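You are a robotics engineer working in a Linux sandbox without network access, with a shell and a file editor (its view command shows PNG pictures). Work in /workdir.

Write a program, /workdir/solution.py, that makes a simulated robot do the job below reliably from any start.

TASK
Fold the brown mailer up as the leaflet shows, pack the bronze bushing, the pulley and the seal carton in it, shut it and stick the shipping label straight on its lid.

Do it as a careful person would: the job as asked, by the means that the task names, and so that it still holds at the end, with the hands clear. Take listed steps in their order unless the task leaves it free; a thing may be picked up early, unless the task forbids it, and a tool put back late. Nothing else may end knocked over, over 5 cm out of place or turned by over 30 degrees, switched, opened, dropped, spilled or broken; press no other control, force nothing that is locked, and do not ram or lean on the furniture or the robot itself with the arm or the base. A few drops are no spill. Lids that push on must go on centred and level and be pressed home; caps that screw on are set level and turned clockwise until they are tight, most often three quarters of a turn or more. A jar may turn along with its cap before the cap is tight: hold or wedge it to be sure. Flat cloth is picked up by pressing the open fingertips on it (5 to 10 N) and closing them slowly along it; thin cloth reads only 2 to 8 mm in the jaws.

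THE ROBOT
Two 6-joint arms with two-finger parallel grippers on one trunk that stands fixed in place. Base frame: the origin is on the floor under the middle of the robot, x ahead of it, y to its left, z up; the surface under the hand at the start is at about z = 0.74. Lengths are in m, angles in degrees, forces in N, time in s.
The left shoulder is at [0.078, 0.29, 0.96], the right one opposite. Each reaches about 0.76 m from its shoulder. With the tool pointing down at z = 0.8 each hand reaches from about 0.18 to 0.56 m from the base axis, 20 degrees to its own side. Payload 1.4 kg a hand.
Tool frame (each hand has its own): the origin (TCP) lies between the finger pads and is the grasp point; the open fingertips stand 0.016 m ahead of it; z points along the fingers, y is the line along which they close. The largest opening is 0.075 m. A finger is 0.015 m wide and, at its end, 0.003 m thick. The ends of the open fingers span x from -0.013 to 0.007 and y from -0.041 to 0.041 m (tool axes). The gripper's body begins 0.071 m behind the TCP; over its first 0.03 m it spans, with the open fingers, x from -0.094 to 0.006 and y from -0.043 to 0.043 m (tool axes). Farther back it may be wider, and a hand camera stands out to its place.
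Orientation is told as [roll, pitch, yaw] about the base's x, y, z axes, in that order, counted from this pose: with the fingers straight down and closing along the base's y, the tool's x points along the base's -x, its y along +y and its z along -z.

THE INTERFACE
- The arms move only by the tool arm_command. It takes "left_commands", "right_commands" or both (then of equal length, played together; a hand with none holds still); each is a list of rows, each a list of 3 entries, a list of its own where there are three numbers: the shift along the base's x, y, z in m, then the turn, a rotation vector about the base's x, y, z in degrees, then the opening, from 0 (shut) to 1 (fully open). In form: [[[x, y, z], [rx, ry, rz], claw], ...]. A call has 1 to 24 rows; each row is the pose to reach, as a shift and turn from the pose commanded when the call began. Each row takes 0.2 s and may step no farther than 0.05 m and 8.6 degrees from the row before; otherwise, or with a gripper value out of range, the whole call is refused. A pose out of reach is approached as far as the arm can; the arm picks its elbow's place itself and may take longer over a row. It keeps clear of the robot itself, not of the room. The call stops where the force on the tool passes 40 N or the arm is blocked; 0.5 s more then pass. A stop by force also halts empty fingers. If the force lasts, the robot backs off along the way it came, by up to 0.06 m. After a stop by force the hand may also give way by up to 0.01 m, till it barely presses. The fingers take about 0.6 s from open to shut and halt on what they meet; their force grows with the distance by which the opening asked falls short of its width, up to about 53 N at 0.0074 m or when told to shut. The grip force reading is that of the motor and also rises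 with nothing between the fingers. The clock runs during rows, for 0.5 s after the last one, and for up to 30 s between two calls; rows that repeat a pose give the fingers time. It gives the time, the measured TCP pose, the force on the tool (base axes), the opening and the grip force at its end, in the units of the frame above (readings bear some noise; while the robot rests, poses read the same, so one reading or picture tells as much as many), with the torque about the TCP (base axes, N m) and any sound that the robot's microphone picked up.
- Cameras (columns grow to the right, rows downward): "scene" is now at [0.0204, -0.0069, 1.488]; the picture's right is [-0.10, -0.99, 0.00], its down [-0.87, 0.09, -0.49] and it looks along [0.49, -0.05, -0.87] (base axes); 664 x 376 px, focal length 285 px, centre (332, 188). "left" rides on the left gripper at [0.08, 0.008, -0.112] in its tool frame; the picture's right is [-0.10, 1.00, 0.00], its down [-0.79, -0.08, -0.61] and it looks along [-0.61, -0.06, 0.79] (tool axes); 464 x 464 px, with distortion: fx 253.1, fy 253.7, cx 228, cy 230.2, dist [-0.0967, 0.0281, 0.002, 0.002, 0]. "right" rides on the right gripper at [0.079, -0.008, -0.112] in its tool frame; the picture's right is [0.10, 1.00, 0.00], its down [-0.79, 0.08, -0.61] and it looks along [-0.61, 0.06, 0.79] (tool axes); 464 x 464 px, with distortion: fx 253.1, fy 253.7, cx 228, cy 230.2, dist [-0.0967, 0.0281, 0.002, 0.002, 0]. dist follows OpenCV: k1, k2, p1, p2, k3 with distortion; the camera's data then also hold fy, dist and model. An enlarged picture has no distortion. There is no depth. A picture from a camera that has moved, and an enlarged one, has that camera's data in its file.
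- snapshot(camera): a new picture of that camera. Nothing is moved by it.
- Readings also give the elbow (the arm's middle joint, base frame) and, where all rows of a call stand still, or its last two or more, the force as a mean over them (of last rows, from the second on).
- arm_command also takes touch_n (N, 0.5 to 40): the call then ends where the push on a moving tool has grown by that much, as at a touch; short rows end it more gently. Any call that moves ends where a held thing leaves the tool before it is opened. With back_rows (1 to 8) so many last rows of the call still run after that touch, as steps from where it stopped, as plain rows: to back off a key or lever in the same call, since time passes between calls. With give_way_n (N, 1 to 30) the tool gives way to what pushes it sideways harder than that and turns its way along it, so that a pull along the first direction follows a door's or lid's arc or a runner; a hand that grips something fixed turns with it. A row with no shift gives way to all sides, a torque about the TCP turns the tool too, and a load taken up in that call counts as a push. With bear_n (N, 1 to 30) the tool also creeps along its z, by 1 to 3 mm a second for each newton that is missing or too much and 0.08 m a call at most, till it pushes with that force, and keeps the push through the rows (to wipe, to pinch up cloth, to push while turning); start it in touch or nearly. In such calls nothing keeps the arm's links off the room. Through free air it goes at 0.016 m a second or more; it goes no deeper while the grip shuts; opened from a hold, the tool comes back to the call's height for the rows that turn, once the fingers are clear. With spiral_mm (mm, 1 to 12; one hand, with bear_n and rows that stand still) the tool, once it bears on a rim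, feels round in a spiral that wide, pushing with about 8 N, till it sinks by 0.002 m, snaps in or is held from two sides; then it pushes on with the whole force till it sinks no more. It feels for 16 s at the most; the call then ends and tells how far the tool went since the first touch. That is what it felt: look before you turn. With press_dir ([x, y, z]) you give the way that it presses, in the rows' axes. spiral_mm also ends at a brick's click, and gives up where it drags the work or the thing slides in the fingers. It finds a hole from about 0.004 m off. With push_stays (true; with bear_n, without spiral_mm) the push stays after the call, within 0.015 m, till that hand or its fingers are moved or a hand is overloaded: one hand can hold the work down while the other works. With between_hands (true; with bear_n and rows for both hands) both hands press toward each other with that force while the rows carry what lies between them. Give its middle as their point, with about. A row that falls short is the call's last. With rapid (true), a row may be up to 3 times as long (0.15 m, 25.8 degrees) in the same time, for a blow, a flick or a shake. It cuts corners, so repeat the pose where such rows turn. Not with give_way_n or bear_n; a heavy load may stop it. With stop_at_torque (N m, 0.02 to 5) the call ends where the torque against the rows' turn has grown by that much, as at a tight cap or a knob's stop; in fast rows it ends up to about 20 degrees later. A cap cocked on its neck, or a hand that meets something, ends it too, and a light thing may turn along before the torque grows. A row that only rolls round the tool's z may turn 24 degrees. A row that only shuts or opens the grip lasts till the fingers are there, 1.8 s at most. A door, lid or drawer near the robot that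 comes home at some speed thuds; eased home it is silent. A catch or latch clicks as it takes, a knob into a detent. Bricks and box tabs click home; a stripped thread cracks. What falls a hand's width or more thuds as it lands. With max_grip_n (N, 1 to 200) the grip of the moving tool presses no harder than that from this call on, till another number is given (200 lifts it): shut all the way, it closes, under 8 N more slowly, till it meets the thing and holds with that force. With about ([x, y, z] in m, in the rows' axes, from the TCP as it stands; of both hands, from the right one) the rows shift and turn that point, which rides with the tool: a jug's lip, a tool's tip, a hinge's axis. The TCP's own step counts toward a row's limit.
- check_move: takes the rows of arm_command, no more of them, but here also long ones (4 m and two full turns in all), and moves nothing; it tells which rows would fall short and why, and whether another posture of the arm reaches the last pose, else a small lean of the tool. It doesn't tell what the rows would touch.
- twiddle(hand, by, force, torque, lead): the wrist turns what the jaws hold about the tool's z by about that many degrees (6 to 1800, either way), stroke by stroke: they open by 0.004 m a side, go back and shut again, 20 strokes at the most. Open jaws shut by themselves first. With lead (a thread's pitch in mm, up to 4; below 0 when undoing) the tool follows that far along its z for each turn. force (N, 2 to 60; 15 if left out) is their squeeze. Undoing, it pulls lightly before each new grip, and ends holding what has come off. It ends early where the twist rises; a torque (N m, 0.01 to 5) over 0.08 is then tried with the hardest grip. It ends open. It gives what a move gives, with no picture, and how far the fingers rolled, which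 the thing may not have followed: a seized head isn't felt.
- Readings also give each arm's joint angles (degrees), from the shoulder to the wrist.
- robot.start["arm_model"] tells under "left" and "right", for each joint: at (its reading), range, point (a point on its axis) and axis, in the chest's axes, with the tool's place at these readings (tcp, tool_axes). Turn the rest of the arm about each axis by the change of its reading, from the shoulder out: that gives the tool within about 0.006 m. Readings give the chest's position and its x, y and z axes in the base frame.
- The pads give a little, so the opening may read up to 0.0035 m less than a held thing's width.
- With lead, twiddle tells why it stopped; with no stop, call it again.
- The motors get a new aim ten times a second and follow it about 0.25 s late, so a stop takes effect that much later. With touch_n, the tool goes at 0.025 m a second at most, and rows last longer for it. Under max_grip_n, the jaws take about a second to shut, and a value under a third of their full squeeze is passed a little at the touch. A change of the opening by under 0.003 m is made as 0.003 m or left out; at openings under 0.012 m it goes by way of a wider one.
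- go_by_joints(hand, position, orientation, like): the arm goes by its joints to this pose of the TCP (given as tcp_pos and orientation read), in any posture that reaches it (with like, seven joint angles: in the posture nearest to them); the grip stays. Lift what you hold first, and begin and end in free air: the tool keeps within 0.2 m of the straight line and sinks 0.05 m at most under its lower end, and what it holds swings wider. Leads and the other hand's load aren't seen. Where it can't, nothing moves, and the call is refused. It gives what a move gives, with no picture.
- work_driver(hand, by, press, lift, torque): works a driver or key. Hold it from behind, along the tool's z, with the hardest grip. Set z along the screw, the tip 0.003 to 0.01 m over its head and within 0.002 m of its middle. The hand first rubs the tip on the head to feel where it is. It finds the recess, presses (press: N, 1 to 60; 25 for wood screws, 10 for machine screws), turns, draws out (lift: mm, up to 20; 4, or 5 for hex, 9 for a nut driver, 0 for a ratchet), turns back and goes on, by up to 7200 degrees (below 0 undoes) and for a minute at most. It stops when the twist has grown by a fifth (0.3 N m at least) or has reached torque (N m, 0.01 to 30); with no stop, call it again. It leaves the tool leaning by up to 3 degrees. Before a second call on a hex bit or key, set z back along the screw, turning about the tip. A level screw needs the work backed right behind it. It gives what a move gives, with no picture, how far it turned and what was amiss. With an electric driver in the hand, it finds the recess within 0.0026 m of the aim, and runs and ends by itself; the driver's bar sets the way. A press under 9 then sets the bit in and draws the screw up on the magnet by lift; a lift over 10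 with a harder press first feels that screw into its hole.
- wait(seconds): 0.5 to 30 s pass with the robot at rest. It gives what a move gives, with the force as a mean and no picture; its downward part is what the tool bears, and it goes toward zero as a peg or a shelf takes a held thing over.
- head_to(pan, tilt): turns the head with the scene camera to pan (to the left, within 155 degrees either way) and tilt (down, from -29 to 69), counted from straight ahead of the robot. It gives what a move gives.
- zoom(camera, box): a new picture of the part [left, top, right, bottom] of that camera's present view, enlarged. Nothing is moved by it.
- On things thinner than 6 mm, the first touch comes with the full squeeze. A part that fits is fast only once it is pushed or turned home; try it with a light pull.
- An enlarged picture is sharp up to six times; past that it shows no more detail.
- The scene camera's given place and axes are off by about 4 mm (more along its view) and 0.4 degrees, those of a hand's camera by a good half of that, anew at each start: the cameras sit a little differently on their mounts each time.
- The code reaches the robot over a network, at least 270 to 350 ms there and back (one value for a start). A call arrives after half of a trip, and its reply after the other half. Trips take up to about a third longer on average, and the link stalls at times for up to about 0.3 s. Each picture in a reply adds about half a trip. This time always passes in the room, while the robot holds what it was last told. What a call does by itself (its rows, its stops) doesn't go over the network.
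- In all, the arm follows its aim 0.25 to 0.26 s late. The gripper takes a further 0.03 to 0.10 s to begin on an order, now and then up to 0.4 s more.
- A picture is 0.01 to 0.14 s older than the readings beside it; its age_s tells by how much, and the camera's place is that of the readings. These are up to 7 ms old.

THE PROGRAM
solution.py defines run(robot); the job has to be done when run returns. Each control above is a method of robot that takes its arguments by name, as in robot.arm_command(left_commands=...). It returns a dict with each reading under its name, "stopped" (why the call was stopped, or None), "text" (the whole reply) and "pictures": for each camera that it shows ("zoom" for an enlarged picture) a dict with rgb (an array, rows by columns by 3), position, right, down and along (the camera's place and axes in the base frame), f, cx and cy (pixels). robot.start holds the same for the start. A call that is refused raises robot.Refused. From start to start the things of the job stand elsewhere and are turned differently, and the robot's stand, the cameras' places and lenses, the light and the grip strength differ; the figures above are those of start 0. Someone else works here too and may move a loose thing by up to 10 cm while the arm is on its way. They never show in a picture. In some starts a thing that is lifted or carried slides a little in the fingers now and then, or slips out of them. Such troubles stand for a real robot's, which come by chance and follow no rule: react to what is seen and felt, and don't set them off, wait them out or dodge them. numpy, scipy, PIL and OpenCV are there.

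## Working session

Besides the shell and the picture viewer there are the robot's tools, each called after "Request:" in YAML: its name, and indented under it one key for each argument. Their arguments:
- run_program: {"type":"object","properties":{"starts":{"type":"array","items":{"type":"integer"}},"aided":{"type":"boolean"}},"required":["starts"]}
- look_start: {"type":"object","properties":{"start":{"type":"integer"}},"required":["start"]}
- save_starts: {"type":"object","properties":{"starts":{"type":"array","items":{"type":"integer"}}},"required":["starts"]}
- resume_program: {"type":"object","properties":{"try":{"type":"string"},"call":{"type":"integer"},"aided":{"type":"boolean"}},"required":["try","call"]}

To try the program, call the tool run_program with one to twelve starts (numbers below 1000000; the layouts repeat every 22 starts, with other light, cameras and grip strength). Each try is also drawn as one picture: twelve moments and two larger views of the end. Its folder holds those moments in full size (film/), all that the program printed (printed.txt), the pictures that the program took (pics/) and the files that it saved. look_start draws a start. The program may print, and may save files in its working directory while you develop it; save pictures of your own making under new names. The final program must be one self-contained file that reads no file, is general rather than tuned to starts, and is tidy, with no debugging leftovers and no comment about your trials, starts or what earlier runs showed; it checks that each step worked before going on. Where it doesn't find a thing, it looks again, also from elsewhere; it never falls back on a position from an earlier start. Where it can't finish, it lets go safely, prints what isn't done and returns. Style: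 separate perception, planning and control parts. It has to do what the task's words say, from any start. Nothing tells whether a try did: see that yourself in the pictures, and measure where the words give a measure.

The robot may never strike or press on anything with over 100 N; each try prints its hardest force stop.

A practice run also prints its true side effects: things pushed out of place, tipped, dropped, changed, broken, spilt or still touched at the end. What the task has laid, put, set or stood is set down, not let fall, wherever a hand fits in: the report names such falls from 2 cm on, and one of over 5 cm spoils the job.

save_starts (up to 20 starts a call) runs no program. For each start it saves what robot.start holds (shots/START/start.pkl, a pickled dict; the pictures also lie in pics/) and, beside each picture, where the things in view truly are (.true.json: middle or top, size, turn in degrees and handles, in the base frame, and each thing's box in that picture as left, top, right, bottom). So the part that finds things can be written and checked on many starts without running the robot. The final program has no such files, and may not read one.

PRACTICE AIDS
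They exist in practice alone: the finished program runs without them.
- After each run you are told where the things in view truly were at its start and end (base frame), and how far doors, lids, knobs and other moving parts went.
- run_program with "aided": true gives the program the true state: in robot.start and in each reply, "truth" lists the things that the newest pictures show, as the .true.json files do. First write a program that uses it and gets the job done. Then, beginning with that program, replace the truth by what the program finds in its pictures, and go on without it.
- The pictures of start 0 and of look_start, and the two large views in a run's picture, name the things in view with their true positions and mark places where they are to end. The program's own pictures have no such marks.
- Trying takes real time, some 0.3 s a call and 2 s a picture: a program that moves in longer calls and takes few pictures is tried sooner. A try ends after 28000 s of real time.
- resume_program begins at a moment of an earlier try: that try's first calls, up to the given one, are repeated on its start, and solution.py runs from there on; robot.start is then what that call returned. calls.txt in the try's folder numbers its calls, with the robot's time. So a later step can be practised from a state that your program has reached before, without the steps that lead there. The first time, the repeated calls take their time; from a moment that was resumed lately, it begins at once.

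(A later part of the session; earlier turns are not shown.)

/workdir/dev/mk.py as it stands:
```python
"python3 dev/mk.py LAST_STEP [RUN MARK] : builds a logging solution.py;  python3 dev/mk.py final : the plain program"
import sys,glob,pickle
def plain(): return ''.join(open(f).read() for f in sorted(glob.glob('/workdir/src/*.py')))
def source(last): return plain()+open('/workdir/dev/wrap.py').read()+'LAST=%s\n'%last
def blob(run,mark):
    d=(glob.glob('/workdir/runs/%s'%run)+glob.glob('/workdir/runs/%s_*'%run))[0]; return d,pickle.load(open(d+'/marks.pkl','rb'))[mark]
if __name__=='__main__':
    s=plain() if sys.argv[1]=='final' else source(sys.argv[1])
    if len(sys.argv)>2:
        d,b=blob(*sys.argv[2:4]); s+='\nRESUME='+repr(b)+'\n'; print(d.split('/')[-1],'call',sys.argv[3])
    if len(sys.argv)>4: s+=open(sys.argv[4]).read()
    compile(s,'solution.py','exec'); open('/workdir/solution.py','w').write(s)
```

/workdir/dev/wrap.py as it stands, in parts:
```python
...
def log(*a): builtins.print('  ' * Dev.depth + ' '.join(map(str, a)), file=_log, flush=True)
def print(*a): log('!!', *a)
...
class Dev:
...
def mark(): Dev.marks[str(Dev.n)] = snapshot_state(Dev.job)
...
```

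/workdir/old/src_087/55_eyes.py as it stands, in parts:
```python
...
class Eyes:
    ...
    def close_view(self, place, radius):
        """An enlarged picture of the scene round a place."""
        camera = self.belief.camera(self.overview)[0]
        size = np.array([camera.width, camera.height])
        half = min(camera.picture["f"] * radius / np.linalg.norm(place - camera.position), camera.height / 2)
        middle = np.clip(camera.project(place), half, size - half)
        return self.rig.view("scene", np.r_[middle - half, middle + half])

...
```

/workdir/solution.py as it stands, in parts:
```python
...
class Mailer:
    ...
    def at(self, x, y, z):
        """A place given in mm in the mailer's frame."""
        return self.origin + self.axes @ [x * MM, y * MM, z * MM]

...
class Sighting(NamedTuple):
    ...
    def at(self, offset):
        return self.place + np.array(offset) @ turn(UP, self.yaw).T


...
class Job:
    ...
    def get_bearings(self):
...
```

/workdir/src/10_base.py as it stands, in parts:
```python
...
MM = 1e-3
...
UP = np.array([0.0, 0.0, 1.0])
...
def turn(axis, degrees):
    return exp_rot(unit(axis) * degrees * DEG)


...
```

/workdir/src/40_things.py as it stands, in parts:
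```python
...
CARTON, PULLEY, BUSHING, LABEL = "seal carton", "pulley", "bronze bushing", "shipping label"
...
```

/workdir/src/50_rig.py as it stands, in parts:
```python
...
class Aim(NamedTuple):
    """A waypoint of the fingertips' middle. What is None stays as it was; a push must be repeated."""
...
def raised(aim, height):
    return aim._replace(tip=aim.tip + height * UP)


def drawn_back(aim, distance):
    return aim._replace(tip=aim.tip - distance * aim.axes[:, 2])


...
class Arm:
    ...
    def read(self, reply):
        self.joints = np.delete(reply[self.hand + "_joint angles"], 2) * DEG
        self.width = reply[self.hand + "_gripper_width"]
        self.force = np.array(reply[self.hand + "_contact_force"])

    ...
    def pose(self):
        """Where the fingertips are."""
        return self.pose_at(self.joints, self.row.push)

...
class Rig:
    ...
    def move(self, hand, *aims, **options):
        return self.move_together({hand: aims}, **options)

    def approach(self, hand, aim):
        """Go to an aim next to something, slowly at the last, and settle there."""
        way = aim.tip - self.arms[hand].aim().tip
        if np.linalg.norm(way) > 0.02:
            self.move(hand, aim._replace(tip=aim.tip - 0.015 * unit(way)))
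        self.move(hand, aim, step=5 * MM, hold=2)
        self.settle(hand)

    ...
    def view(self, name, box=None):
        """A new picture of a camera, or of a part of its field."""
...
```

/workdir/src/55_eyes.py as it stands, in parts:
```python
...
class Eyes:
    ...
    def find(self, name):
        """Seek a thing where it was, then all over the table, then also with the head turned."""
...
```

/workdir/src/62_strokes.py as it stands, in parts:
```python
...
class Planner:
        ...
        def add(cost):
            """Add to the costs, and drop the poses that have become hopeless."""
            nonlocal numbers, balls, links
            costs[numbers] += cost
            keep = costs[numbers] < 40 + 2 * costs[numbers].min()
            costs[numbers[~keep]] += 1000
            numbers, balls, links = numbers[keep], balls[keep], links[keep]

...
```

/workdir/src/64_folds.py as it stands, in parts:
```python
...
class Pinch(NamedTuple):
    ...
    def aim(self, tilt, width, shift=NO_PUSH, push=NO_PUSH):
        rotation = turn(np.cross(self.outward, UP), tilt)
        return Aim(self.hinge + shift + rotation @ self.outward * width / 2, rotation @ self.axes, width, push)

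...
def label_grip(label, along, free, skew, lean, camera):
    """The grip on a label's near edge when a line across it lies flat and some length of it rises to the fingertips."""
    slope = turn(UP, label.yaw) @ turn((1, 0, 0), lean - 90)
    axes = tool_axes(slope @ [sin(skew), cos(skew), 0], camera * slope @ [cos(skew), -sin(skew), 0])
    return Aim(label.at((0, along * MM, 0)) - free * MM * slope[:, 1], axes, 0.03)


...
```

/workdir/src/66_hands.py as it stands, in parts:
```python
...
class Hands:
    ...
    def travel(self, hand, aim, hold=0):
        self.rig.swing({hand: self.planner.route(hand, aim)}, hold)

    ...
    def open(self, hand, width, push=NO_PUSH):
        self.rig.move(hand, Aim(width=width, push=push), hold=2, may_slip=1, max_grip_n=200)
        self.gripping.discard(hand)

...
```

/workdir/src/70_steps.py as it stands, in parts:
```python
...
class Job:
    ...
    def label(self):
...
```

```bash
cd /workdir
cat > tmp/x.py <<'E'
def lab(job,tag=''):
    job.rig.view('right'); t=Dev.truth['shipping label']; f=Dev.truth.get('label feeder'); a=job.rig.arms['right']; R=turn(UP,Dev.lab.yaw)
    g=lambda v:'[%.0f %.0f %.0f]'%tuple(v)
    log('#%d p%d'%(Dev.n,Dev.npic-1),tag,'tip',g((a.pose()[0]-Dev.lab.place)@R*1e3),'F',g(a.force@R),'w%.1f'%(a.width*1e3),'label',g(np.array(t['centre'])*1e3),t['yaw'],t['tilt'],t['foot_top_z'],'feeder',f and (g(np.array(f['centre'])*1e3),f['yaw'],f['tilt']))
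def experiment(job):
    rig,hands=job.rig,job.hands
    job.planner.target,label=LABEL,job.eyes.find(LABEL); Dev.lab=label; R=turn(UP,label.yaw); side=R@[0.026,0,0]
    take=label_grip(label,-22,0,0,45,1); take=take._replace(tip=take.tip+side)
    hands.travel("right", raised(drawn_back(take, 0.04), 0.03), hold=3)
    rig.move("right", drawn_back(take, 0.035), hold=2); rig.approach("right", take); lab(job,'at'); mark()
    p=label_grip(label,-12,10,0,45,1).tip+side
    rig.move('right',Aim(p,width=0.0),hold=8,max_grip_n=30); hands.gripping.add('right'); lab(job,'shut'); mark()
    for d in ((0,0,8),(0,0,16),(-5,0,24),(-10,0,32),(-15,0,40),(-20,0,50),(-25,0,65),(-25,0,80)):
        rig.move('right',Aim(p+R@np.array(d)*MM),step=4*MM,hold=1); lab(job,str(d))
    return True
E
python3 dev/mk.py 8 099_start8 51 tmp/x.py
```

```text
099_start8 call 51
```

Request:
resume_program:
  try: "099_start8"
  call: 51
  aided: true

```text
start 8: the program ran to its end; ended at 159 s after 25 calls; force stops 0; side effects: mp label is still touched; picture: runs/100_start8/film.png
truly, at the start (base frame, m): brown mailer middle [0.4, 0.042, 0.741], turned -87.0 degrees; bronze bushing middle [0.482, 0.263, 0.749], turned 91.0 degrees; brown mailer inside top [0.404, 0.042, 0.743], turned -87.0 degrees; pulley middle [0.33, 0.369, 0.748], turned -67.0 degrees; seal carton middle [0.436, 0.342, 0.748], turned 1.0 degrees; shipping label middle [0.414, -0.281, 0.815], turned -88.0 degrees; brown mailer left inner wall middle [0.388, 0.235, 0.741], turned to -0.0 degrees (shut 90.0, open 0.0); brown mailer left wall top middle [0.39, 0.201, 0.741], turned to -0.0 degrees (shut 90.0, open 0.0); brown mailer left front ear middle [0.312, 0.149, 0.741], turned to -0.0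 degrees (shut 90.0, open 0.0); brown mailer left outer wall middle [0.392, 0.166, 0.741], turned to -0.0 degrees (shut 90.0, open 0.0); brown mailer right front ear middle [0.325, -0.076, 0.741], turned to -0.0 degrees (shut 90.0, open 0.0); brown mailer front wall middle [0.317, 0.037, 0.741], turned to 0.0 degrees (shut 90.0, open 0.0); brown mailer right outer wall middle [0.407, -0.083, 0.741], turned to -0.0 degrees (shut 90.0, open 0.0); brown mailer left back ear middle [0.475, 0.159, 0.741], turned to 0.0 degrees (shut 90.0, open 0.0); brown mailer right wall top middle [0.409, -0.118, 0.741], turned to -0.0 degrees (shut 90.0, open 0.0); brown mailer right inner wall middle [0.411, -0.152, 0.741], turned to -0.0 degrees (shut 90.0, open 0.0)
truly, at the end (base frame, m): brown mailer middle [0.4, 0.042, 0.741], turned -87.0 degrees; bronze bushing middle [0.482, 0.263, 0.749], turned 91.0 degrees; brown mailer inside top [0.404, 0.042, 0.743], turned -87.0 degrees; pulley middle [0.33, 0.369, 0.748], turned -67.0 degrees; seal carton middle [0.436, 0.342, 0.748], turned 1.0 degrees; shipping label middle [0.412, -0.262, 0.88], turned -92.0 degrees; label feeder middle [0.443, -0.278, 0.777], turned -91.0 degrees; brown mailer right inner wall middle [0.411, -0.152, 0.741], turned to -0.0 degrees (shut 90.0, open 0.0); brown mailer right wall top middle [0.409, -0.118, 0.741], turned to -0.0 degrees (shut 90.0, open 0.0); brown mailer right outer wall middle [0.407, -0.083, 0.741], turned to -0.0 degrees (shut 90.0, open 0.0); brown mailer right front ear middle [0.325, -0.076, 0.741], turned to -0.0 degrees (shut 90.0, open 0.0); brown mailer right back ear middle [0.488, -0.066, 0.741], turned to 0.0 degrees (shut 90.0, open 0.0); brown mailer right lid wing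 middle [0.57, -0.054, 0.741], turned to 0.0 degrees (shut 90.0, open 0.0); brown mailer front wall middle [0.317, 0.037, 0.741], turned to 0.0 degrees (shut 90.0, open 0.0); brown mailer left inner wall middle [0.388, 0.235, 0.741], turned to -0.0 degrees (shut 90.0, open 0.0); brown mailer back wall middle [0.483, 0.046, 0.741], turned to -0.0 degrees (shut 90.0, open 0.0)
truly, parts that move: brown mailer left inner wall turns from 90 (shut) to 0 (open) degrees: -0 at the start, -0 to -0 on the way, -0 at the end; brown mailer left wall top turns from 90 (shut) to 0 (open) degrees: -0 at the start, -0 to -0 on the way, -0 at the end; brown mailer left front ear turns from 90 (shut) to 0 (open) degrees: -0 at the start, -0 to -0 on the way, -0 at the end; brown mailer left outer wall turns from 90 (shut) to 0 (open) degrees: -0 at the start, -0 to -0 on the way, -0 at the end; brown mailer right front ear turns from 90 (shut) to 0 (open) degrees: -0 at the start, -0 to -0 on the way, -0 at the end; brown mailer front wall turns from 90 (shut) to 0 (open) degrees: 0 at the start, 0 to 0 on the way, 0 at the end; brown mailer right outer wall turns from 90 (shut) to 0 (open) degrees: -0 at the start, -0 to -0 on the way, -0 at the end; brown mailer left back ear turns from 90 (shut) to 0 (open) degrees: 0 at the start, 0 to 0 on the way, 0 at the end
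```

```bash
cd /workdir && cat $(ls -d runs/* | tail -1)/log.txt | cut -c1-190
```

```text
#52 spot shipping label p0 (414,-285,-88) q0.99 true (414,-281,815,-88) tilt 0
#58 p1 at tip [25 -23 1] F [-1 -3 2] w29.9 label [414 -281 815] -88.0 0 [0.815, 0.816] feeder ('[461 -280 777]', -88.0, 0)
#60 p2 shut tip [25 -23 8] F [-2 -7 5] w0.2 label [414 -281 824] -88.0 0 [0.815, 0.832] feeder ('[462 -280 777]', -88.0, 0)
#62 p3 (0, 0, 8) tip [25 -23 9] F [-1 3 -6] w0.2 label [414 -282 824] -88.0 0 [0.815, 0.833] feeder ('[462 -280 777]', -88.0, 0)
#64 p4 (0, 0, 16) tip [24 -24 10] F [1 9 -13] w0.2 label [412 -281 824] -88.0 0 [0.815, 0.833] feeder ('[460 -279 777]', -88.0, 0)
#66 p5 (-5, 0, 24) tip [21 -32 11] F [1 8 -12] w0.2 label [404 -280 824] -89.0 0 [0.815, 0.834] feeder ('[452 -279 777]', -89.0, 0)
#68 p6 (-10, 0, 32) tip [18 -39 11] F [2 8 -14] w0.2 label [397 -278 825] -90.0 0 [0.815, 0.834] feeder ('[445 -279 777]', -90.0, 0)
#70 p7 (-15, 0, 40) tip [13 -23 43] F [2 1 -2] w0.2 label [411 -273 841] -91.0 45 [0.815, 0.866] feeder ('[443 -278 777]', -91.0, 0)
#72 p8 (-20, 0, 50) tip [7 -22 53] F [1 -0 -2] w0.2 label [411 -267 850] -92.0 47 [0.823, 0.876] feeder ('[443 -278 777]', -91.0, 0)
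#74 p9 (-25, 0, 65) tip [2 -19 70] F [1 1 -2] w0.2 label [413 -262 867] -92.0 47 [0.841, 0.894] feeder ('[443 -278 777]', -91.0, 0)
#76 p10 (-25, 0, 80) tip [3 -20 83] F [-1 -1 -2] w0.2 label [412 -262 880] -92.0 48 [0.854, 0.907] feeder ('[443 -278 777]', -91.0, 0)
calls 76 real 45 s
```

```bash
cd /workdir && python3 - <<'E'
s=open('tmp/x.py').read()
s=s[:s.index('def experiment')]+'''def experiment(job):
    rig,hands=job.rig,job.hands
    job.planner.target,label=LABEL,job.eyes.find(LABEL); Dev.lab=label; R=turn(UP,label.yaw); side=R@[0.0,0,0]
    take=label_grip(label,-22,0,0,45,1); take=take._replace(tip=take.tip+side)
    hands.travel("right", raised(drawn_back(take, 0.04), 0.03), hold=3)
    rig.move("right", drawn_back(take, 0.035), hold=2); rig.approach("right", take); lab(job,'at'); mark()
    p=label_grip(label,-12,10,0,45,1).tip+side
    rig.move('right',Aim(p,width=0.0),hold=8,max_grip_n=30); hands.gripping.add('right'); lab(job,'shut'); mark()
    for d in ((0,-20,40),(0,-30,70)):
        rig.move('right',Aim(p+R@np.array(d)*MM),step=45*MM,hold=2); lab(job,str(d))
    job.eyes.close_view(rig.arms['right'].pose()[0],.15)
    return True
'''
open('tmp/x.py','w').write(s)
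E
python3 dev/mk.py 8 099_start8 51 tmp/x.py
```

```text
099_start8 call 51
```

Request:
resume_program:
  try: "099_start8"
  call: 51
  aided: true

```text
start 8: the program ran to its end; ended at 148 s after 15 calls; force stops 0; side effects: mp label is still touched; picture: runs/101_start8/film.png
truly, at the start (base frame, m): brown mailer middle [0.4, 0.042, 0.741], turned -87.0 degrees; bronze bushing middle [0.482, 0.263, 0.749], turned 91.0 degrees; brown mailer inside top [0.404, 0.042, 0.743], turned -87.0 degrees; pulley middle [0.33, 0.369, 0.748], turned -67.0 degrees; seal carton middle [0.436, 0.342, 0.748], turned 1.0 degrees; shipping label middle [0.414, -0.281, 0.815], turned -88.0 degrees; brown mailer left inner wall middle [0.388, 0.235, 0.741], turned to -0.0 degrees (shut 90.0, open 0.0); brown mailer left wall top middle [0.39, 0.201, 0.741], turned to -0.0 degrees (shut 90.0, open 0.0); brown mailer left front ear middle [0.312, 0.149, 0.741], turned to -0.0 degrees (shut 90.0, open 0.0); brown mailer left outer wall middle [0.392, 0.166, 0.741], turned to -0.0 degrees (shut 90.0, open 0.0); brown mailer right front ear middle [0.325, -0.076, 0.741], turned to -0.0 degrees (shut 90.0, open 0.0); brown mailer front wall middle [0.317, 0.037, 0.741], turned to 0.0 degrees (shut 90.0, open 0.0); brown mailer right outer wall middle [0.407, -0.083, 0.741], turned to -0.0 degrees (shut 90.0, open 0.0); brown mailer left back ear middle [0.475, 0.159, 0.741], turned to 0.0 degrees (shut 90.0, open 0.0); brown mailer right wall top middle [0.409, -0.118, 0.741], turned to -0.0 degrees (shut 90.0, open 0.0); brown mailer right inner wall middle [0.411, -0.152, 0.741], turned to -0.0 degrees (shut 90.0, open 0.0)
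truly, at the end (base frame, m): brown mailer middle [0.4, 0.042, 0.741], turned -87.0 degrees; bronze bushing middle [0.482, 0.263, 0.749], turned 91.0 degrees; brown mailer inside top [0.404, 0.042, 0.743], turned -87.0 degrees; pulley middle [0.33, 0.369, 0.748], turned -67.0 degrees; seal carton middle [0.436, 0.342, 0.748], turned 1.0 degrees; shipping label middle [0.341, -0.285, 0.841], turned -86.0 degrees; label feeder middle [0.382, -0.282, 0.787], turned -86.0 degrees; brown mailer right inner wall middle [0.411, -0.152, 0.741], turned to -0.0 degrees (shut 90.0, open 0.0); brown mailer right wall top middle [0.409, -0.118, 0.741], turned to -0.0 degrees (shut 90.0, open 0.0); brown mailer right front ear middle [0.325, -0.076, 0.741], turned to -0.0 degrees (shut 90.0, open 0.0); brown mailer right outer wall middle [0.407, -0.083, 0.741], turned to -0.0 degrees (shut 90.0, open 0.0); brown mailer right back ear middle [0.488, -0.066, 0.741], turned to 0.0 degrees (shut 90.0, open 0.0); brown mailer front wall middle [0.317, 0.037, 0.741], turned to 0.0 degrees (shut 90.0, open 0.0); brown mailer right lid wing middle [0.57, -0.054, 0.741], turned to 0.0 degrees (shut 90.0, open 0.0); brown mailer left inner wall middle [0.388, 0.235, 0.741], turned to -0.0 degrees (shut 90.0, open 0.0); brown mailer back wall middle [0.483, 0.046, 0.741], turned to -0.0 degrees (shut 90.0, open 0.0)
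truly, parts that move: brown mailer left inner wall turns from 90 (shut) to 0 (open) degrees: -0 at the start, -0 to -0 on the way, -0 at the end; brown mailer left wall top turns from 90 (shut) to 0 (open) degrees: -0 at the start, -0 to -0 on the way, -0 at the end; brown mailer left front ear turns from 90 (shut) to 0 (open) degrees: -0 at the start, -0 to -0 on the way, -0 at the end; brown mailer left outer wall turns from 90 (shut) to 0 (open) degrees: -0 at the start, -0 to -0 on the way, -0 at the end; brown mailer right front ear turns from 90 (shut) to 0 (open) degrees: -0 at the start, -0 to -0 on the way, -0 at the end; brown mailer front wall turns from 90 (shut) to 0 (open) degrees: 0 at the start, 0 to 0 on the way, 0 at the end; brown mailer right outer wall turns from 90 (shut) to 0 (open) degrees: -0 at the start, -0 to -0 on the way, -0 at the end; brown mailer left back ear turns from 90 (shut) to 0 (open) degrees: 0 at the start, 0 to 0 on the way, 0 at the end
```

```bash
cd /workdir && cat $(ls -d runs/* | tail -1)/log.txt | cut -c1-190
```

```text
#52 spot shipping label p0 (414,-285,-88) q0.99 true (414,-281,815,-88) tilt 0
#60 p1 at tip [1 -22 0] F [-1 -1 0] w29.9 label [414 -281 815] -88.0 0 [0.815, 0.816] feeder ('[461 -280 777]', -88.0, 0)
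#62 p2 shut tip [1 -20 6] F [-0 -2 2] w0.2 label [413 -281 824] -88.0 0 [0.815, 0.832] feeder ('[461 -280 777]', -88.0, 0)
#64 p3 (0, -20, 40) tip [0 -67 13] F [-0 6 -13] w0.2 label [364 -284 828] -87.0 2 [0.817, 0.838] feeder ('[410 -281 779]', -87.0, 2)
#66 p4 (0, -30, 70) tip [0 -90 29] F [-0 3 -15] w0.2 label [341 -285 841] -86.0 10 [0.826, 0.855] feeder ('[382 -282 787]', -86.0, 10)
CRASH Traceback (most recent call last):
  File "solution.py", line 3230, in run
    if 'experiment' in globals() and experiment(job): return
                                     ~~~~~~~~~~^^^^^
  File "solution.py", line 3255, in experiment
    job.eyes.close_view(rig.arms['right'].pose()[0],.15)
    ^^^^^^^^^^^^^^^^^^^
AttributeError: 'Eyes' object has no attribute 'close_view'

calls 66 real 22 s
```

```bash
cd /workdir && python3 - <<'E'
import cv2,glob,numpy as np
fs=sorted(glob.glob('runs/100_start8/pics/*_right.png'))[1:]
print(fs)
ims=[cv2.resize(cv2.imread(f)[70:310,110:350],(460,460),interpolation=cv2.INTER_CUBIC) for f in fs[:9]]
cv2.imwrite('tmp/a.png',np.vstack([np.hstack(ims[k:k+3]) for k in (0,3,6)]))
E
```

```text
['runs/100_start8/pics/078_right.png', 'runs/100_start8/pics/080_right.png', 'runs/100_start8/pics/082_right.png', 'runs/100_start8/pics/084_right.png', 'runs/100_start8/pics/087_right.png', 'runs/100_start8/pics/089_right.png', 'runs/100_start8/pics/091_right.png', 'runs/100_start8/pics/093_right.png', 'runs/100_start8/pics/096_right.png']
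```

View /workdir/tmp/a.png

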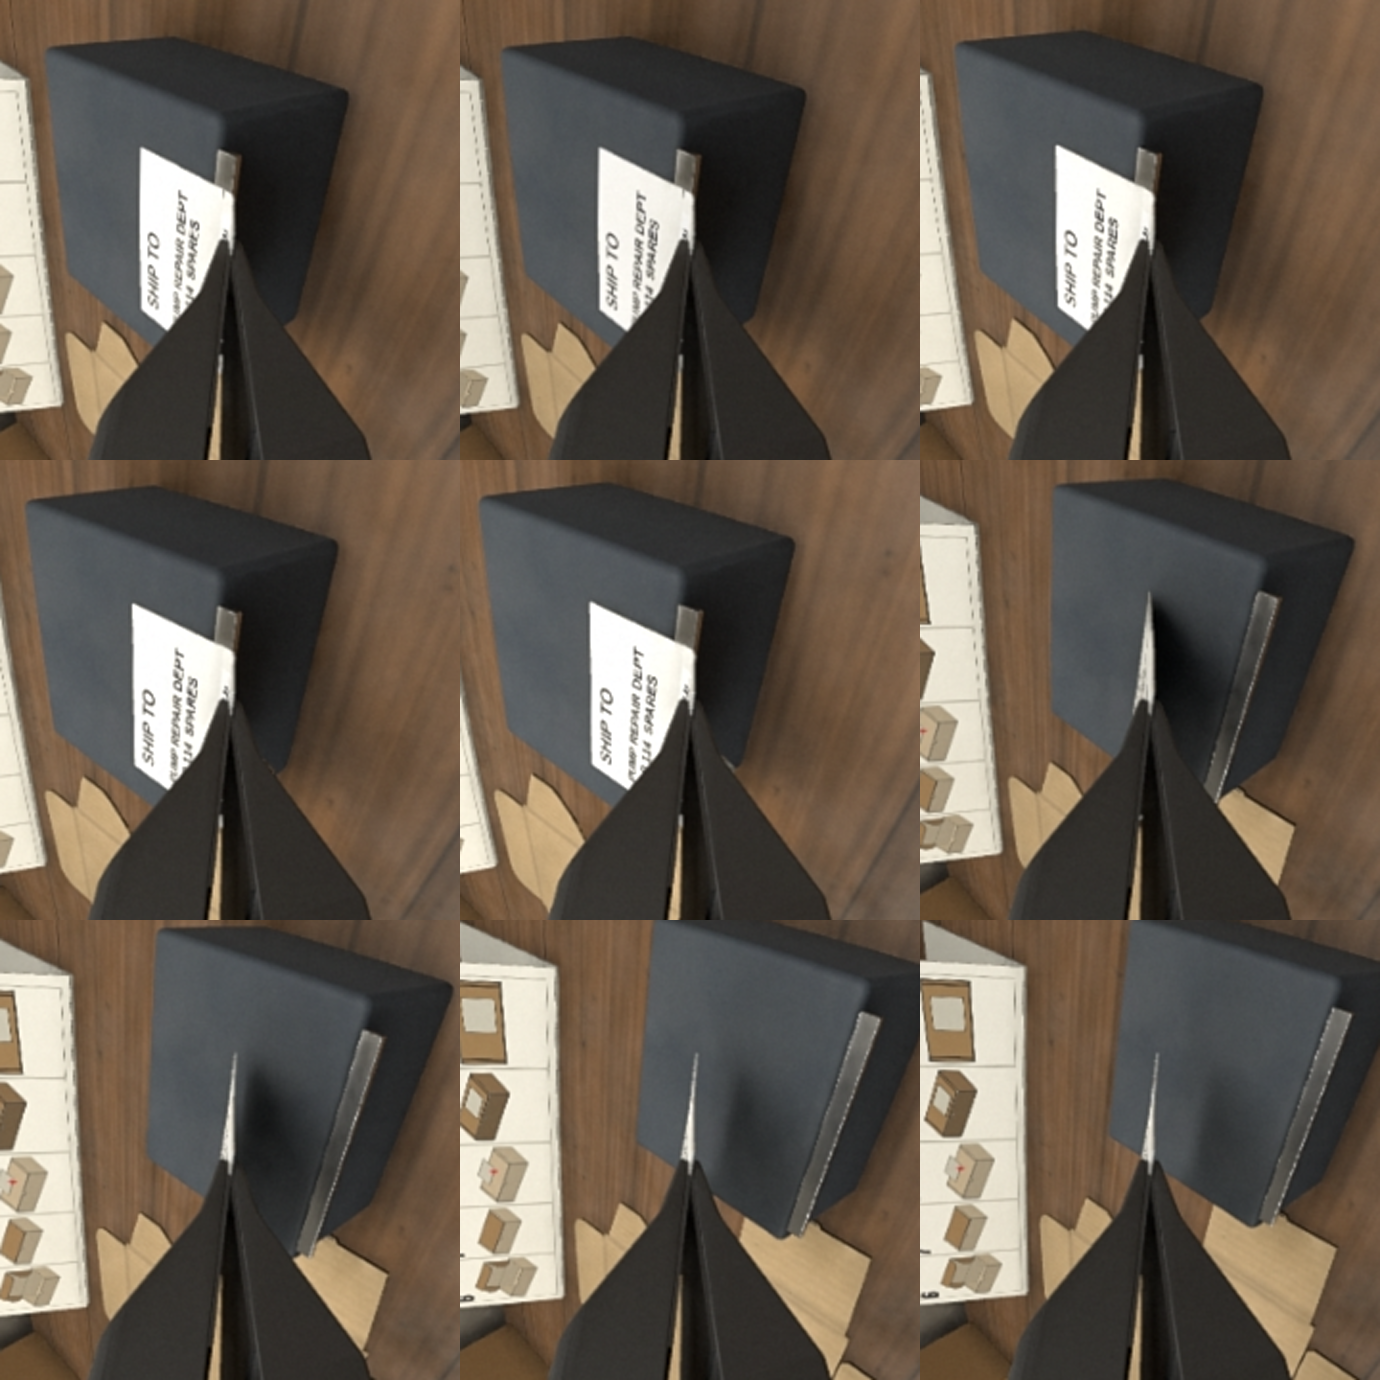

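```bash
cd /workdir && python3 - <<'E'
s=open('tmp/x.py').read()
s=s[:s.index('def experiment')]+'''def free():
    return Dev.truth['shipping label']['tilt']>20
def experiment(job):
    rig,hands=job.rig,job.hands
    label=Dev.lab=job.belief.things[LABEL]; R=turn(UP,label.yaw); a=rig.arms['right'].aim(); p,A=a.tip,a.axes
    rig.move('right',Aim(p),hold=1,max_grip_n=50); lab(job,'grip')
    for r in (10,20,30,0,-10,-20,-30,0):
        rig.move('right',Aim(p,turn(A[:,2],r)@A),hold=3); lab(job,'roll %d'%r)
        if free(): return True
    for f in (6,10,13,16,0):
        rig.move('right',Aim(p,A,push=f*UP),hold=3); lab(job,'lift %d'%f)
        if free(): return True
    return True
'''
open('tmp/x.py','w').write(s)
E
python3 dev/mk.py 8 100_start8 60 tmp/x.py
```

```text
100_start8 call 60
```

Request:
resume_program:
  try: "100_start8"
  call: 60
  aided: true

```text
start 8: the program ran to its end; ended at 167 s after 20 calls; force stops 0; side effects: mp label is still touched; picture: runs/102_start8/film.png
truly, at the start (base frame, m): brown mailer middle [0.4, 0.042, 0.741], turned -87.0 degrees; bronze bushing middle [0.482, 0.263, 0.749], turned 91.0 degrees; brown mailer inside top [0.404, 0.042, 0.743], turned -87.0 degrees; pulley middle [0.33, 0.369, 0.748], turned -67.0 degrees; seal carton middle [0.436, 0.342, 0.748], turned 1.0 degrees; shipping label middle [0.414, -0.281, 0.815], turned -88.0 degrees; brown mailer left inner wall middle [0.388, 0.235, 0.741], turned to -0.0 degrees (shut 90.0, open 0.0); brown mailer left wall top middle [0.39, 0.201, 0.741], turned to -0.0 degrees (shut 90.0, open 0.0); brown mailer left front ear middle [0.312, 0.149, 0.741], turned to -0.0 degrees (shut 90.0, open 0.0); brown mailer left outer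 wall middle [0.392, 0.166, 0.741], turned to -0.0 degrees (shut 90.0, open 0.0); brown mailer right front ear middle [0.325, -0.076, 0.741], turned to -0.0 degrees (shut 90.0, open 0.0); brown mailer front wall middle [0.317, 0.037, 0.741], turned to 0.0 degrees (shut 90.0, open 0.0); brown mailer right outer wall middle [0.407, -0.083, 0.741], turned to -0.0 degrees (shut 90.0, open 0.0); brown mailer left back ear middle [0.475, 0.159, 0.741], turned to 0.0 degrees (shut 90.0, open 0.0); brown mailer right wall top middle [0.409, -0.118, 0.741], turned to -0.0 degrees (shut 90.0, open 0.0); brown mailer right inner wall middle [0.411, -0.152, 0.741], turned to -0.0 degrees (shut 90.0, open 0.0)
truly, at the end (base frame, m): brown mailer middle [0.4, 0.042, 0.741], turned -87.0 degrees; bronze bushing middle [0.482, 0.263, 0.749], turned 91.0 degrees; brown mailer inside top [0.404, 0.042, 0.743], turned -87.0 degrees; pulley middle [0.33, 0.369, 0.748], turned -67.0 degrees; seal carton middle [0.436, 0.342, 0.748], turned 1.0 degrees; shipping label middle [0.444, -0.282, 0.848], turned -79.0 degrees; label feeder middle [0.462, -0.28, 0.777], turned -88.0 degrees; brown mailer right inner wall middle [0.411, -0.152, 0.741], turned to -0.0 degrees (shut 90.0, open 0.0); brown mailer right wall top middle [0.409, -0.118, 0.741], turned to -0.0 degrees (shut 90.0, open 0.0); brown mailer right outer wall middle [0.407, -0.083, 0.741], turned to -0.0 degrees (shut 90.0, open 0.0); brown mailer right front ear middle [0.325, -0.076, 0.741], turned to -0.0 degrees (shut 90.0, open 0.0); brown mailer right back ear middle [0.488, -0.066, 0.741], turned to 0.0 degrees (shut 90.0, open 0.0); brown mailer right lid wing middle [0.57, -0.054, 0.741], turned to 0.0 degrees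 (shut 90.0, open 0.0); brown mailer left inner wall middle [0.388, 0.235, 0.741], turned to -0.0 degrees (shut 90.0, open 0.0); brown mailer front wall middle [0.317, 0.037, 0.741], turned to 0.0 degrees (shut 90.0, open 0.0); brown mailer back wall middle [0.483, 0.046, 0.741], turned to -0.0 degrees (shut 90.0, open 0.0)
truly, parts that move: brown mailer left inner wall turns from 90 (shut) to 0 (open) degrees: -0 at the start, -0 to -0 on the way, -0 at the end; brown mailer left wall top turns from 90 (shut) to 0 (open) degrees: -0 at the start, -0 to -0 on the way, -0 at the end; brown mailer left front ear turns from 90 (shut) to 0 (open) degrees: -0 at the start, -0 to -0 on the way, -0 at the end; brown mailer left outer wall turns from 90 (shut) to 0 (open) degrees: -0 at the start, -0 to -0 on the way, -0 at the end; brown mailer right front ear turns from 90 (shut) to 0 (open) degrees: -0 at the start, -0 to -0 on the way, -0 at the end; brown mailer front wall turns from 90 (shut) to 0 (open) degrees: 0 at the start, 0 to 0 on the way, 0 at the end; brown mailer right outer wall turns from 90 (shut) to 0 (open) degrees: -0 at the start, -0 to -0 on the way, -0 at the end; brown mailer left back ear turns from 90 (shut) to 0 (open) degrees: 0 at the start, 0 to 0 on the way, 0 at the end
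```

```bash
cd /workdir && cat $(ls -d runs/* | tail -1)/log.txt | cut -c1-190
```

```text
#62 p0 grip tip [25 -23 8] F [-1 -7 5] w0.2 label [414 -281 824] -88.0 0 [0.815, 0.832] feeder ('[462 -280 777]', -88.0, 0)
#64 p1 roll 10 tip [26 -23 8] F [0 -7 4] w1.2 label [414 -282 824] -88.0 0 [0.815, 0.833] feeder ('[462 -280 777]', -88.0, 0)
#66 p2 roll 20 tip [26 -22 8] F [-3 -8 5] w3.7 label [414 -282 824] -88.0 0 [0.815, 0.833] feeder ('[462 -280 777]', -88.0, 0)
#68 p3 roll 30 tip [25 -23 8] F [-3 -6 3] w6.2 label [414 -282 824] -88.0 0 [0.815, 0.833] feeder ('[462 -280 777]', -88.0, 0)
#70 p4 roll 0 tip [25 -22 8] F [-2 -7 10] w0.2 label [414 -281 824] -88.0 0 [0.815, 0.832] feeder ('[462 -280 777]', -88.0, 0)
#72 p5 roll -10 tip [23 -22 8] F [-5 -9 9] w0.2 label [414 -281 825] -88.0 0 [0.815, 0.836] feeder ('[462 -280 777]', -88.0, 0)
#74 p6 roll -20 tip [24 -17 9] F [-1 -0 3] w0.2 label [416 -279 827] -80.0 0 [0.815, 0.839] feeder ('[462 -280 777]', -88.0, 0)
#76 p7 roll -30 tip [24 -16 10] F [-2 -0 3] w0.2 label [414 -278 828] -73.0 0 [0.815, 0.842] feeder ('[462 -280 777]', -88.0, 0)
#78 p8 roll 0 tip [30 -16 10] F [1 -0 -2] w0.2 label [417 -286 824] -81.0 0 [0.815, 0.834] feeder ('[462 -280 777]', -88.0, 0)
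#80 p9 lift 6 tip [29 9 41] F [0 1 -2] w0.2 label [444 -282 848] -79.0 33 [0.827, 0.869] feeder ('[462 -280 777]', -88.0, 0)
calls 80 real 42 s
```

```bash
cd /workdir && python3 - <<'E'
s=open('tmp/x.py').read()
s=s[:s.index('def experiment')]+'''def experiment(job):
    rig,hands=job.rig,job.hands
    job.get_bearings(); mark(); log("#%d bearings"%Dev.n)
    job.planner.target,label=LABEL,job.eyes.find(LABEL); Dev.lab=label; R=turn(UP,label.yaw); side=R@[0.025,0,0]
    take=label_grip(label,-22,0,0,45,1); take=take._replace(tip=take.tip+side)
    hands.travel("right", raised(drawn_back(take, 0.04), 0.03), hold=3)
    rig.move("right", drawn_back(take, 0.035), hold=2); rig.approach("right", take); lab(job,'at'); mark()
    p=label_grip(label,-12,10,0,45,1).tip+side; A=take.axes
    rig.move('right',Aim(p,width=0.012),hold=1)
    rig.move('right',Aim(p,width=0.0),hold=6,max_grip_n=40); hands.gripping.add('right'); lab(job,'shut'); mark()
    c=label.at((0.0127,0,0))
    for r in (5,10,15,20,25,30):
        T=turn(R[:,1],-r); rig.move('right',Aim(c+T@(p-c),T@A),hold=2); lab(job,'peel %d'%r)
    q=c+T@(p-c)
    for d in (6,12,25):
        rig.move('right',Aim(q+d*MM*UP),step=4*MM,hold=1); lab(job,'up %d'%d)
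    rig.move('right',Aim(p+0.06*UP,A),hold=3); lab(job,'level')
    log('tool x',np.round(rig.arms['right'].pose()[1][:,0]@R,3).tolist())
    return True
'''
open('tmp/x.py','w').write(s)
import sys; sys.path.insert(0,'dev'); import mk
open('solution.py','w').write(mk.source(8)+s)
E
```

```text
(no output)
```

Request:
run_program:
  starts: [8,5,16]
  aided: true

```text
start 8: the program ran to its end; ended at 163 s after 81 calls; force stops 0; side effects: mp label is still touched; picture: runs/103_start8/film.png
truly, at the start (base frame, m): brown mailer middle [0.4, 0.042, 0.741], turned -87.0 degrees; bronze bushing middle [0.482, 0.263, 0.749], turned 91.0 degrees; brown mailer inside top [0.404, 0.042, 0.743], turned -87.0 degrees; pulley middle [0.33, 0.369, 0.748], turned -67.0 degrees; seal carton middle [0.436, 0.342, 0.748], turned 1.0 degrees; shipping label middle [0.414, -0.281, 0.815], turned -88.0 degrees; brown mailer left inner wall middle [0.388, 0.235, 0.741], turned to -0.0 degrees (shut 90.0, open 0.0); brown mailer left wall top middle [0.39, 0.201, 0.741], turned to -0.0 degrees (shut 90.0, open 0.0); brown mailer left front ear middle [0.312, 0.149, 0.741], turned to -0.0 degrees (shut 90.0, open 0.0); brown mailer left outer wall middle [0.392, 0.166, 0.741], turned to -0.0 degrees (shut 90.0, open 0.0); brown mailer right front ear middle [0.325, -0.076, 0.741], turned to -0.0 degrees (shut 90.0, open 0.0); brown mailer front wall middle [0.317, 0.037, 0.741], turned to 0.0 degrees (shut 90.0, open 0.0); brown mailer right outer wall middle [0.407, -0.083, 0.741], turned to -0.0 degrees (shut 90.0, open 0.0); brown mailer left back ear middle [0.475, 0.159, 0.741], turned to 0.0 degrees (shut 90.0, open 0.0); brown mailer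 right wall top middle [0.409, -0.118, 0.741], turned to -0.0 degrees (shut 90.0, open 0.0); brown mailer right inner wall middle [0.411, -0.152, 0.741], turned to -0.0 degrees (shut 90.0, open 0.0)
truly, at the end (base frame, m): brown mailer middle [0.4, 0.042, 0.741], turned -87.0 degrees; bronze bushing middle [0.482, 0.263, 0.749], turned 91.0 degrees; brown mailer inside top [0.404, 0.042, 0.743], turned -87.0 degrees; pulley middle [0.33, 0.369, 0.748], turned -67.0 degrees; seal carton middle [0.436, 0.342, 0.748], turned 1.0 degrees; shipping label middle [0.411, -0.28, 0.88], turned -85.0 degrees; label feeder middle [0.461, -0.28, 0.777], turned -88.0 degrees; brown mailer right inner wall middle [0.411, -0.152, 0.741], turned to -0.0 degrees (shut 90.0, open 0.0); brown mailer right wall top middle [0.409, -0.118, 0.741], turned to -0.0 degrees (shut 90.0, open 0.0); brown mailer right outer wall middle [0.407, -0.083, 0.741], turned to -0.0 degrees (shut 90.0, open 0.0); brown mailer right front ear middle [0.325, -0.076, 0.741], turned to -0.0 degrees (shut 90.0, open 0.0); brown mailer right back ear middle [0.488, -0.066, 0.741], turned to 0.0 degrees (shut 90.0, open 0.0); brown mailer right lid wing middle [0.57, -0.054, 0.741], turned to 0.0 degrees (shut 90.0, open 0.0); brown mailer left inner wall middle [0.388, 0.235, 0.741], turned to -0.0 degrees (shut 90.0, open 0.0); brown mailer front wall middle [0.317, 0.037, 0.741], turned to 0.0 degrees (shut 90.0, open 0.0); brown mailer back wall middle [0.483, 0.046, 0.741], turned to -0.0 degrees (shut 90.0, open 0.0)
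truly, parts that move: brown mailer left inner wall turns from 90 (shut) to 0 (open) degrees: -0 at the start, -0 to -0 on the way, -0 at the end; brown mailer left wall top turns from 90 (shut) to 0 (open) degrees: -0 at the start, -0 to -0 on the way, -0 at the end; brown mailer left front ear turns from 90 (shut) to 0 (open) degrees: -0 at the start, -0 to -0 on the way, -0 at the end; brown mailer left outer wall turns from 90 (shut) to 0 (open) degrees: -0 at the start, -0 to -0 on the way, -0 at the end; brown mailer right front ear turns from 90 (shut) to 0 (open) degrees: -0 at the start, -0 to -0 on the way, -0 at the end; brown mailer front wall turns from 90 (shut) to 0 (open) degrees: 0 at the start, 0 to 0 on the way, 0 at the end; brown mailer right outer wall turns from 90 (shut) to 0 (open) degrees: -0 at the start, -0 to -0 on the way, -0 at the end; brown mailer left back ear turns from 90 (shut) to 0 (open) degrees: 0 at the start, 0 to 0 on the way, 0 at the end

start 5: the program ran to its end; ended at 159 s after 78 calls; force stops 0; side effects: mp label is still touched; picture: runs/103_start5/film.png
truly, at the start (base frame, m): brown mailer middle [0.353, 0.16, 0.741], turned -91.0 degrees; bronze bushing middle [0.293, 0.471, 0.749], turned 61.0 degrees; brown mailer inside top [0.357, 0.16, 0.743], turned -91.0 degrees; pulley middle [0.457, 0.446, 0.748], turned 45.0 degrees; seal carton middle [0.604, 0.357, 0.748], turned 109.0 degrees; shipping label middle [0.375, -0.267, 0.815], turned -94.0 degrees; label feeder middle [0.423, -0.27, 0.777], turned -94.0 degrees; brown mailer left front ear middle [0.274, 0.275, 0.741], turned to -0.0 degrees (shut 90.0, open 0.0); brown mailer left outer wall middle [0.356, 0.285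, 0.741], turned to -0.0 degrees (shut 90.0, open 0.0); brown mailer left wall top middle [0.357, 0.32, 0.741], turned to -0.0 degrees (shut 90.0, open 0.0); brown mailer left inner wall middle [0.358, 0.354, 0.741], turned to -0.0 degrees (shut 90.0, open 0.0); brown mailer front wall middle [0.27, 0.162, 0.741], turned to 0.0 degrees (shut 90.0, open 0.0); brown mailer left back ear middle [0.437, 0.271, 0.741], turned to 0.0 degrees (shut 90.0, open 0.0); brown mailer back wall middle [0.436, 0.158, 0.741], turned to -0.0 degrees (shut 90.0, open 0.0); brown mailer right front ear middle [0.269, 0.05, 0.741], turned to -0.0 degrees (shut 90.0, open 0.0); brown mailer left lid wing middle [0.52, 0.261, 0.741], turned to 0.0 degrees (shut 90.0, open 0.0)
truly, at the end (base frame, m): brown mailer middle [0.353, 0.16, 0.741], turned -91.0 degrees; bronze bushing middle [0.293, 0.471, 0.749], turned 61.0 degrees; brown mailer inside top [0.357, 0.16, 0.743], turned -91.0 degrees; pulley middle [0.457, 0.446, 0.748], turned 45.0 degrees; seal carton middle [0.604, 0.357, 0.748], turned 109.0 degrees; shipping label middle [0.367, -0.264, 0.884], turned -86.0 degrees; label feeder middle [0.423, -0.27, 0.777], turned -94.0 degrees; brown mailer left inner wall middle [0.358, 0.354, 0.741], turned to -0.0 degrees (shut 90.0, open 0.0); brown mailer right inner wall middle [0.348, -0.033, 0.741], turned to -0.0 degrees (shut 90.0, open 0.0); brown mailer left wall top middle [0.357, 0.32, 0.741], turned to -0.0 degrees (shut 90.0, open 0.0); brown mailer left front ear middle [0.274, 0.275, 0.741], turned to -0.0 degrees (shut 90.0, open 0.0); brown mailer right wall top middle [0.349, 0.0, 0.741], turned to -0.0 degrees (shut 90.0, open 0.0); brown mailer left outer wall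 middle [0.356, 0.285, 0.741], turned to -0.0 degrees (shut 90.0, open 0.0); brown mailer right outer wall middle [0.35, 0.035, 0.741], turned to -0.0 degrees (shut 90.0, open 0.0); brown mailer left back ear middle [0.437, 0.271, 0.741], turned to 0.0 degrees (shut 90.0, open 0.0); brown mailer right front ear middle [0.269, 0.05, 0.741], turned to -0.0 degrees (shut 90.0, open 0.0)
truly, parts that move: brown mailer left front ear turns from 90 (shut) to 0 (open) degrees: -0 at the start, -0 to -0 on the way, -0 at the end; brown mailer left outer wall turns from 90 (shut) to 0 (open) degrees: -0 at the start, -0 to -0 on the way, -0 at the end; brown mailer left wall top turns from 90 (shut) to 0 (open) degrees: -0 at the start, -0 to -0 on the way, -0 at the end; brown mailer left inner wall turns from 90 (shut) to 0 (open) degrees: -0 at the start, -0 to -0 on the way, -0 at the end; brown mailer front wall turns from 90 (shut) to 0 (open) degrees: 0 at the start, 0 to 0 on the way, 0 at the end; brown mailer left back ear turns from 90 (shut) to 0 (open) degrees: 0 at the start, 0 to 0 on the way, 0 at the end; brown mailer back wall turns from 90 (shut) to 0 (open) degrees: -0 at the start, -0 to -0 on the way, -0 at the end; brown mailer right front ear turns from 90 (shut) to 0 (open) degrees: -0 at the start, -0 to -0 on the way, -0 at the end

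start 16: the program ran to its end; ended at 157 s after 80 calls; force stops 0; side effects: mp label is still touched; picture: runs/103_start16/film.png
truly, at the start (base frame, m): brown mailer middle [0.431, 0.008, 0.741], turned -136.0 degrees; bronze bushing middle [0.496, 0.224, 0.749], turned -100.0 degrees; brown mailer inside top [0.434, 0.005, 0.743], turned -136.0 degrees; pulley middle [0.417, 0.299, 0.748], turned -156.0 degrees; seal carton middle [0.623, 0.241, 0.748], turned -107.0 degrees; shipping label middle [0.607, -0.302, 0.815], turned -93.0 degrees; brown mailer front wall middle [0.373, 0.067, 0.741], turned to 0.0 degrees (shut 90.0, open 0.0); brown mailer left front ear middle [0.455, 0.145, 0.741], turned to -0.0 degrees (shut 90.0, open 0.0); brown mailer right front ear middle [0.294, -0.013, 0.741], turned to -0.0 degrees (shut 90.0, open 0.0); brown mailer left outer wall middle [0.521, 0.095, 0.741], turned to -0.0 degrees (shut 90.0, open 0.0); brown mailer right outer wall middle [0.342, -0.08, 0.741], turned to -0.0 degrees (shut 90.0, open 0.0); brown mailer left wall top middle [0.546, 0.119, 0.741], turned to -0.0 degrees (shut 90.0, open 0.0); brown mailer right inner wall middle [0.293, -0.128, 0.741], turned to -0.0 degrees (shut 90.0, open 0.0); brown mailer right lid wing middle [0.471, -0.183, 0.741], turned to 0.0 degrees (shut 90.0, open 0.0); brown mailer right wall top middle [0.317, -0.104, 0.741], turned to -0.0 degrees (shut 90.0, open 0.0); brown mailer left inner wall middle [0.57, 0.143, 0.741], turned to -0.0 degrees (shut 90.0, open 0.0)
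truly, at the end (base frame, m): brown mailer middle [0.431, 0.008, 0.741], turned -136.0 degrees; bronze bushing middle [0.496, 0.224, 0.749], turned -100.0 degrees; brown mailer inside top [0.434, 0.005, 0.743], turned -136.0 degrees; pulley middle [0.417, 0.299, 0.748], turned -156.0 degrees; seal carton middle [0.623, 0.241, 0.748], turned -107.0 degrees; shipping label middle [0.604, -0.299, 0.879], turned -91.0 degrees; label feeder middle [0.654, -0.304, 0.777], turned -93.0 degrees; brown mailer tuck flap middle [0.6, -0.166, 0.741], turned to -0.0 degrees (shut 90.0, open 0.0); brown mailer right lid wing middle [0.471, -0.183, 0.741], turned to 0.0 degrees (shut 90.0, open 0.0); brown mailer lid middle [0.546, -0.11, 0.741], turned to -0.0 degrees (shut 90.0, open 0.0); brown mailer right back ear middle [0.408, -0.129, 0.741], turned to 0.0 degrees (shut 90.0, open 0.0); brown mailer back wall middle [0.489, -0.052, 0.741], turned to -0.0 degrees (shut 90.0, open 0.0); brown mailer left lid wing middle [0.621, -0.037, 0.741], turned to 0.0 degrees (shut 90.0, open 0.0); brown mailer right outer wall middle [0.342, -0.08, 0.741], turned to -0.0 degrees (shut 90.0, open 0.0); brown mailer right wall top middle [0.317, -0.104, 0.741], turned to -0.0 degrees (shut 90.0, open 0.0); brown mailer right inner wall middle [0.293, -0.128, 0.741], turned to -0.0 degrees (shut 90.0, open 0.0)
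truly, parts that move: brown mailer front wall turns from 90 (shut) to 0 (open) degrees: 0 at the start, 0 to 0 on the way, 0 at the end; brown mailer left front ear turns from 90 (shut) to 0 (open) degrees: -0 at the start, -0 to -0 on the way, -0 at the end; brown mailer right front ear turns from 90 (shut) to 0 (open) degrees: -0 at the start, -0 to -0 on the way, -0 at the end; brown mailer left outer wall turns from 90 (shut) to 0 (open) degrees: -0 at the start, -0 to -0 on the way, -0 at the end; brown mailer right outer wall turns from 90 (shut) to 0 (open) degrees: -0 at the start, -0 to -0 on the way, -0 at the end; brown mailer left wall top turns from 90 (shut) to 0 (open) degrees: -0 at the start, -0 to -0 on the way, -0 at the end; brown mailer right inner wall turns from 90 (shut) to 0 (open) degrees: -0 at the start, -0 to -0 on the way, -0 at the end; brown mailer right lid wing turns from 90 (shut) to 0 (open) degrees: 0 at the start, 0 to 0 on the way, 0 at the end
```

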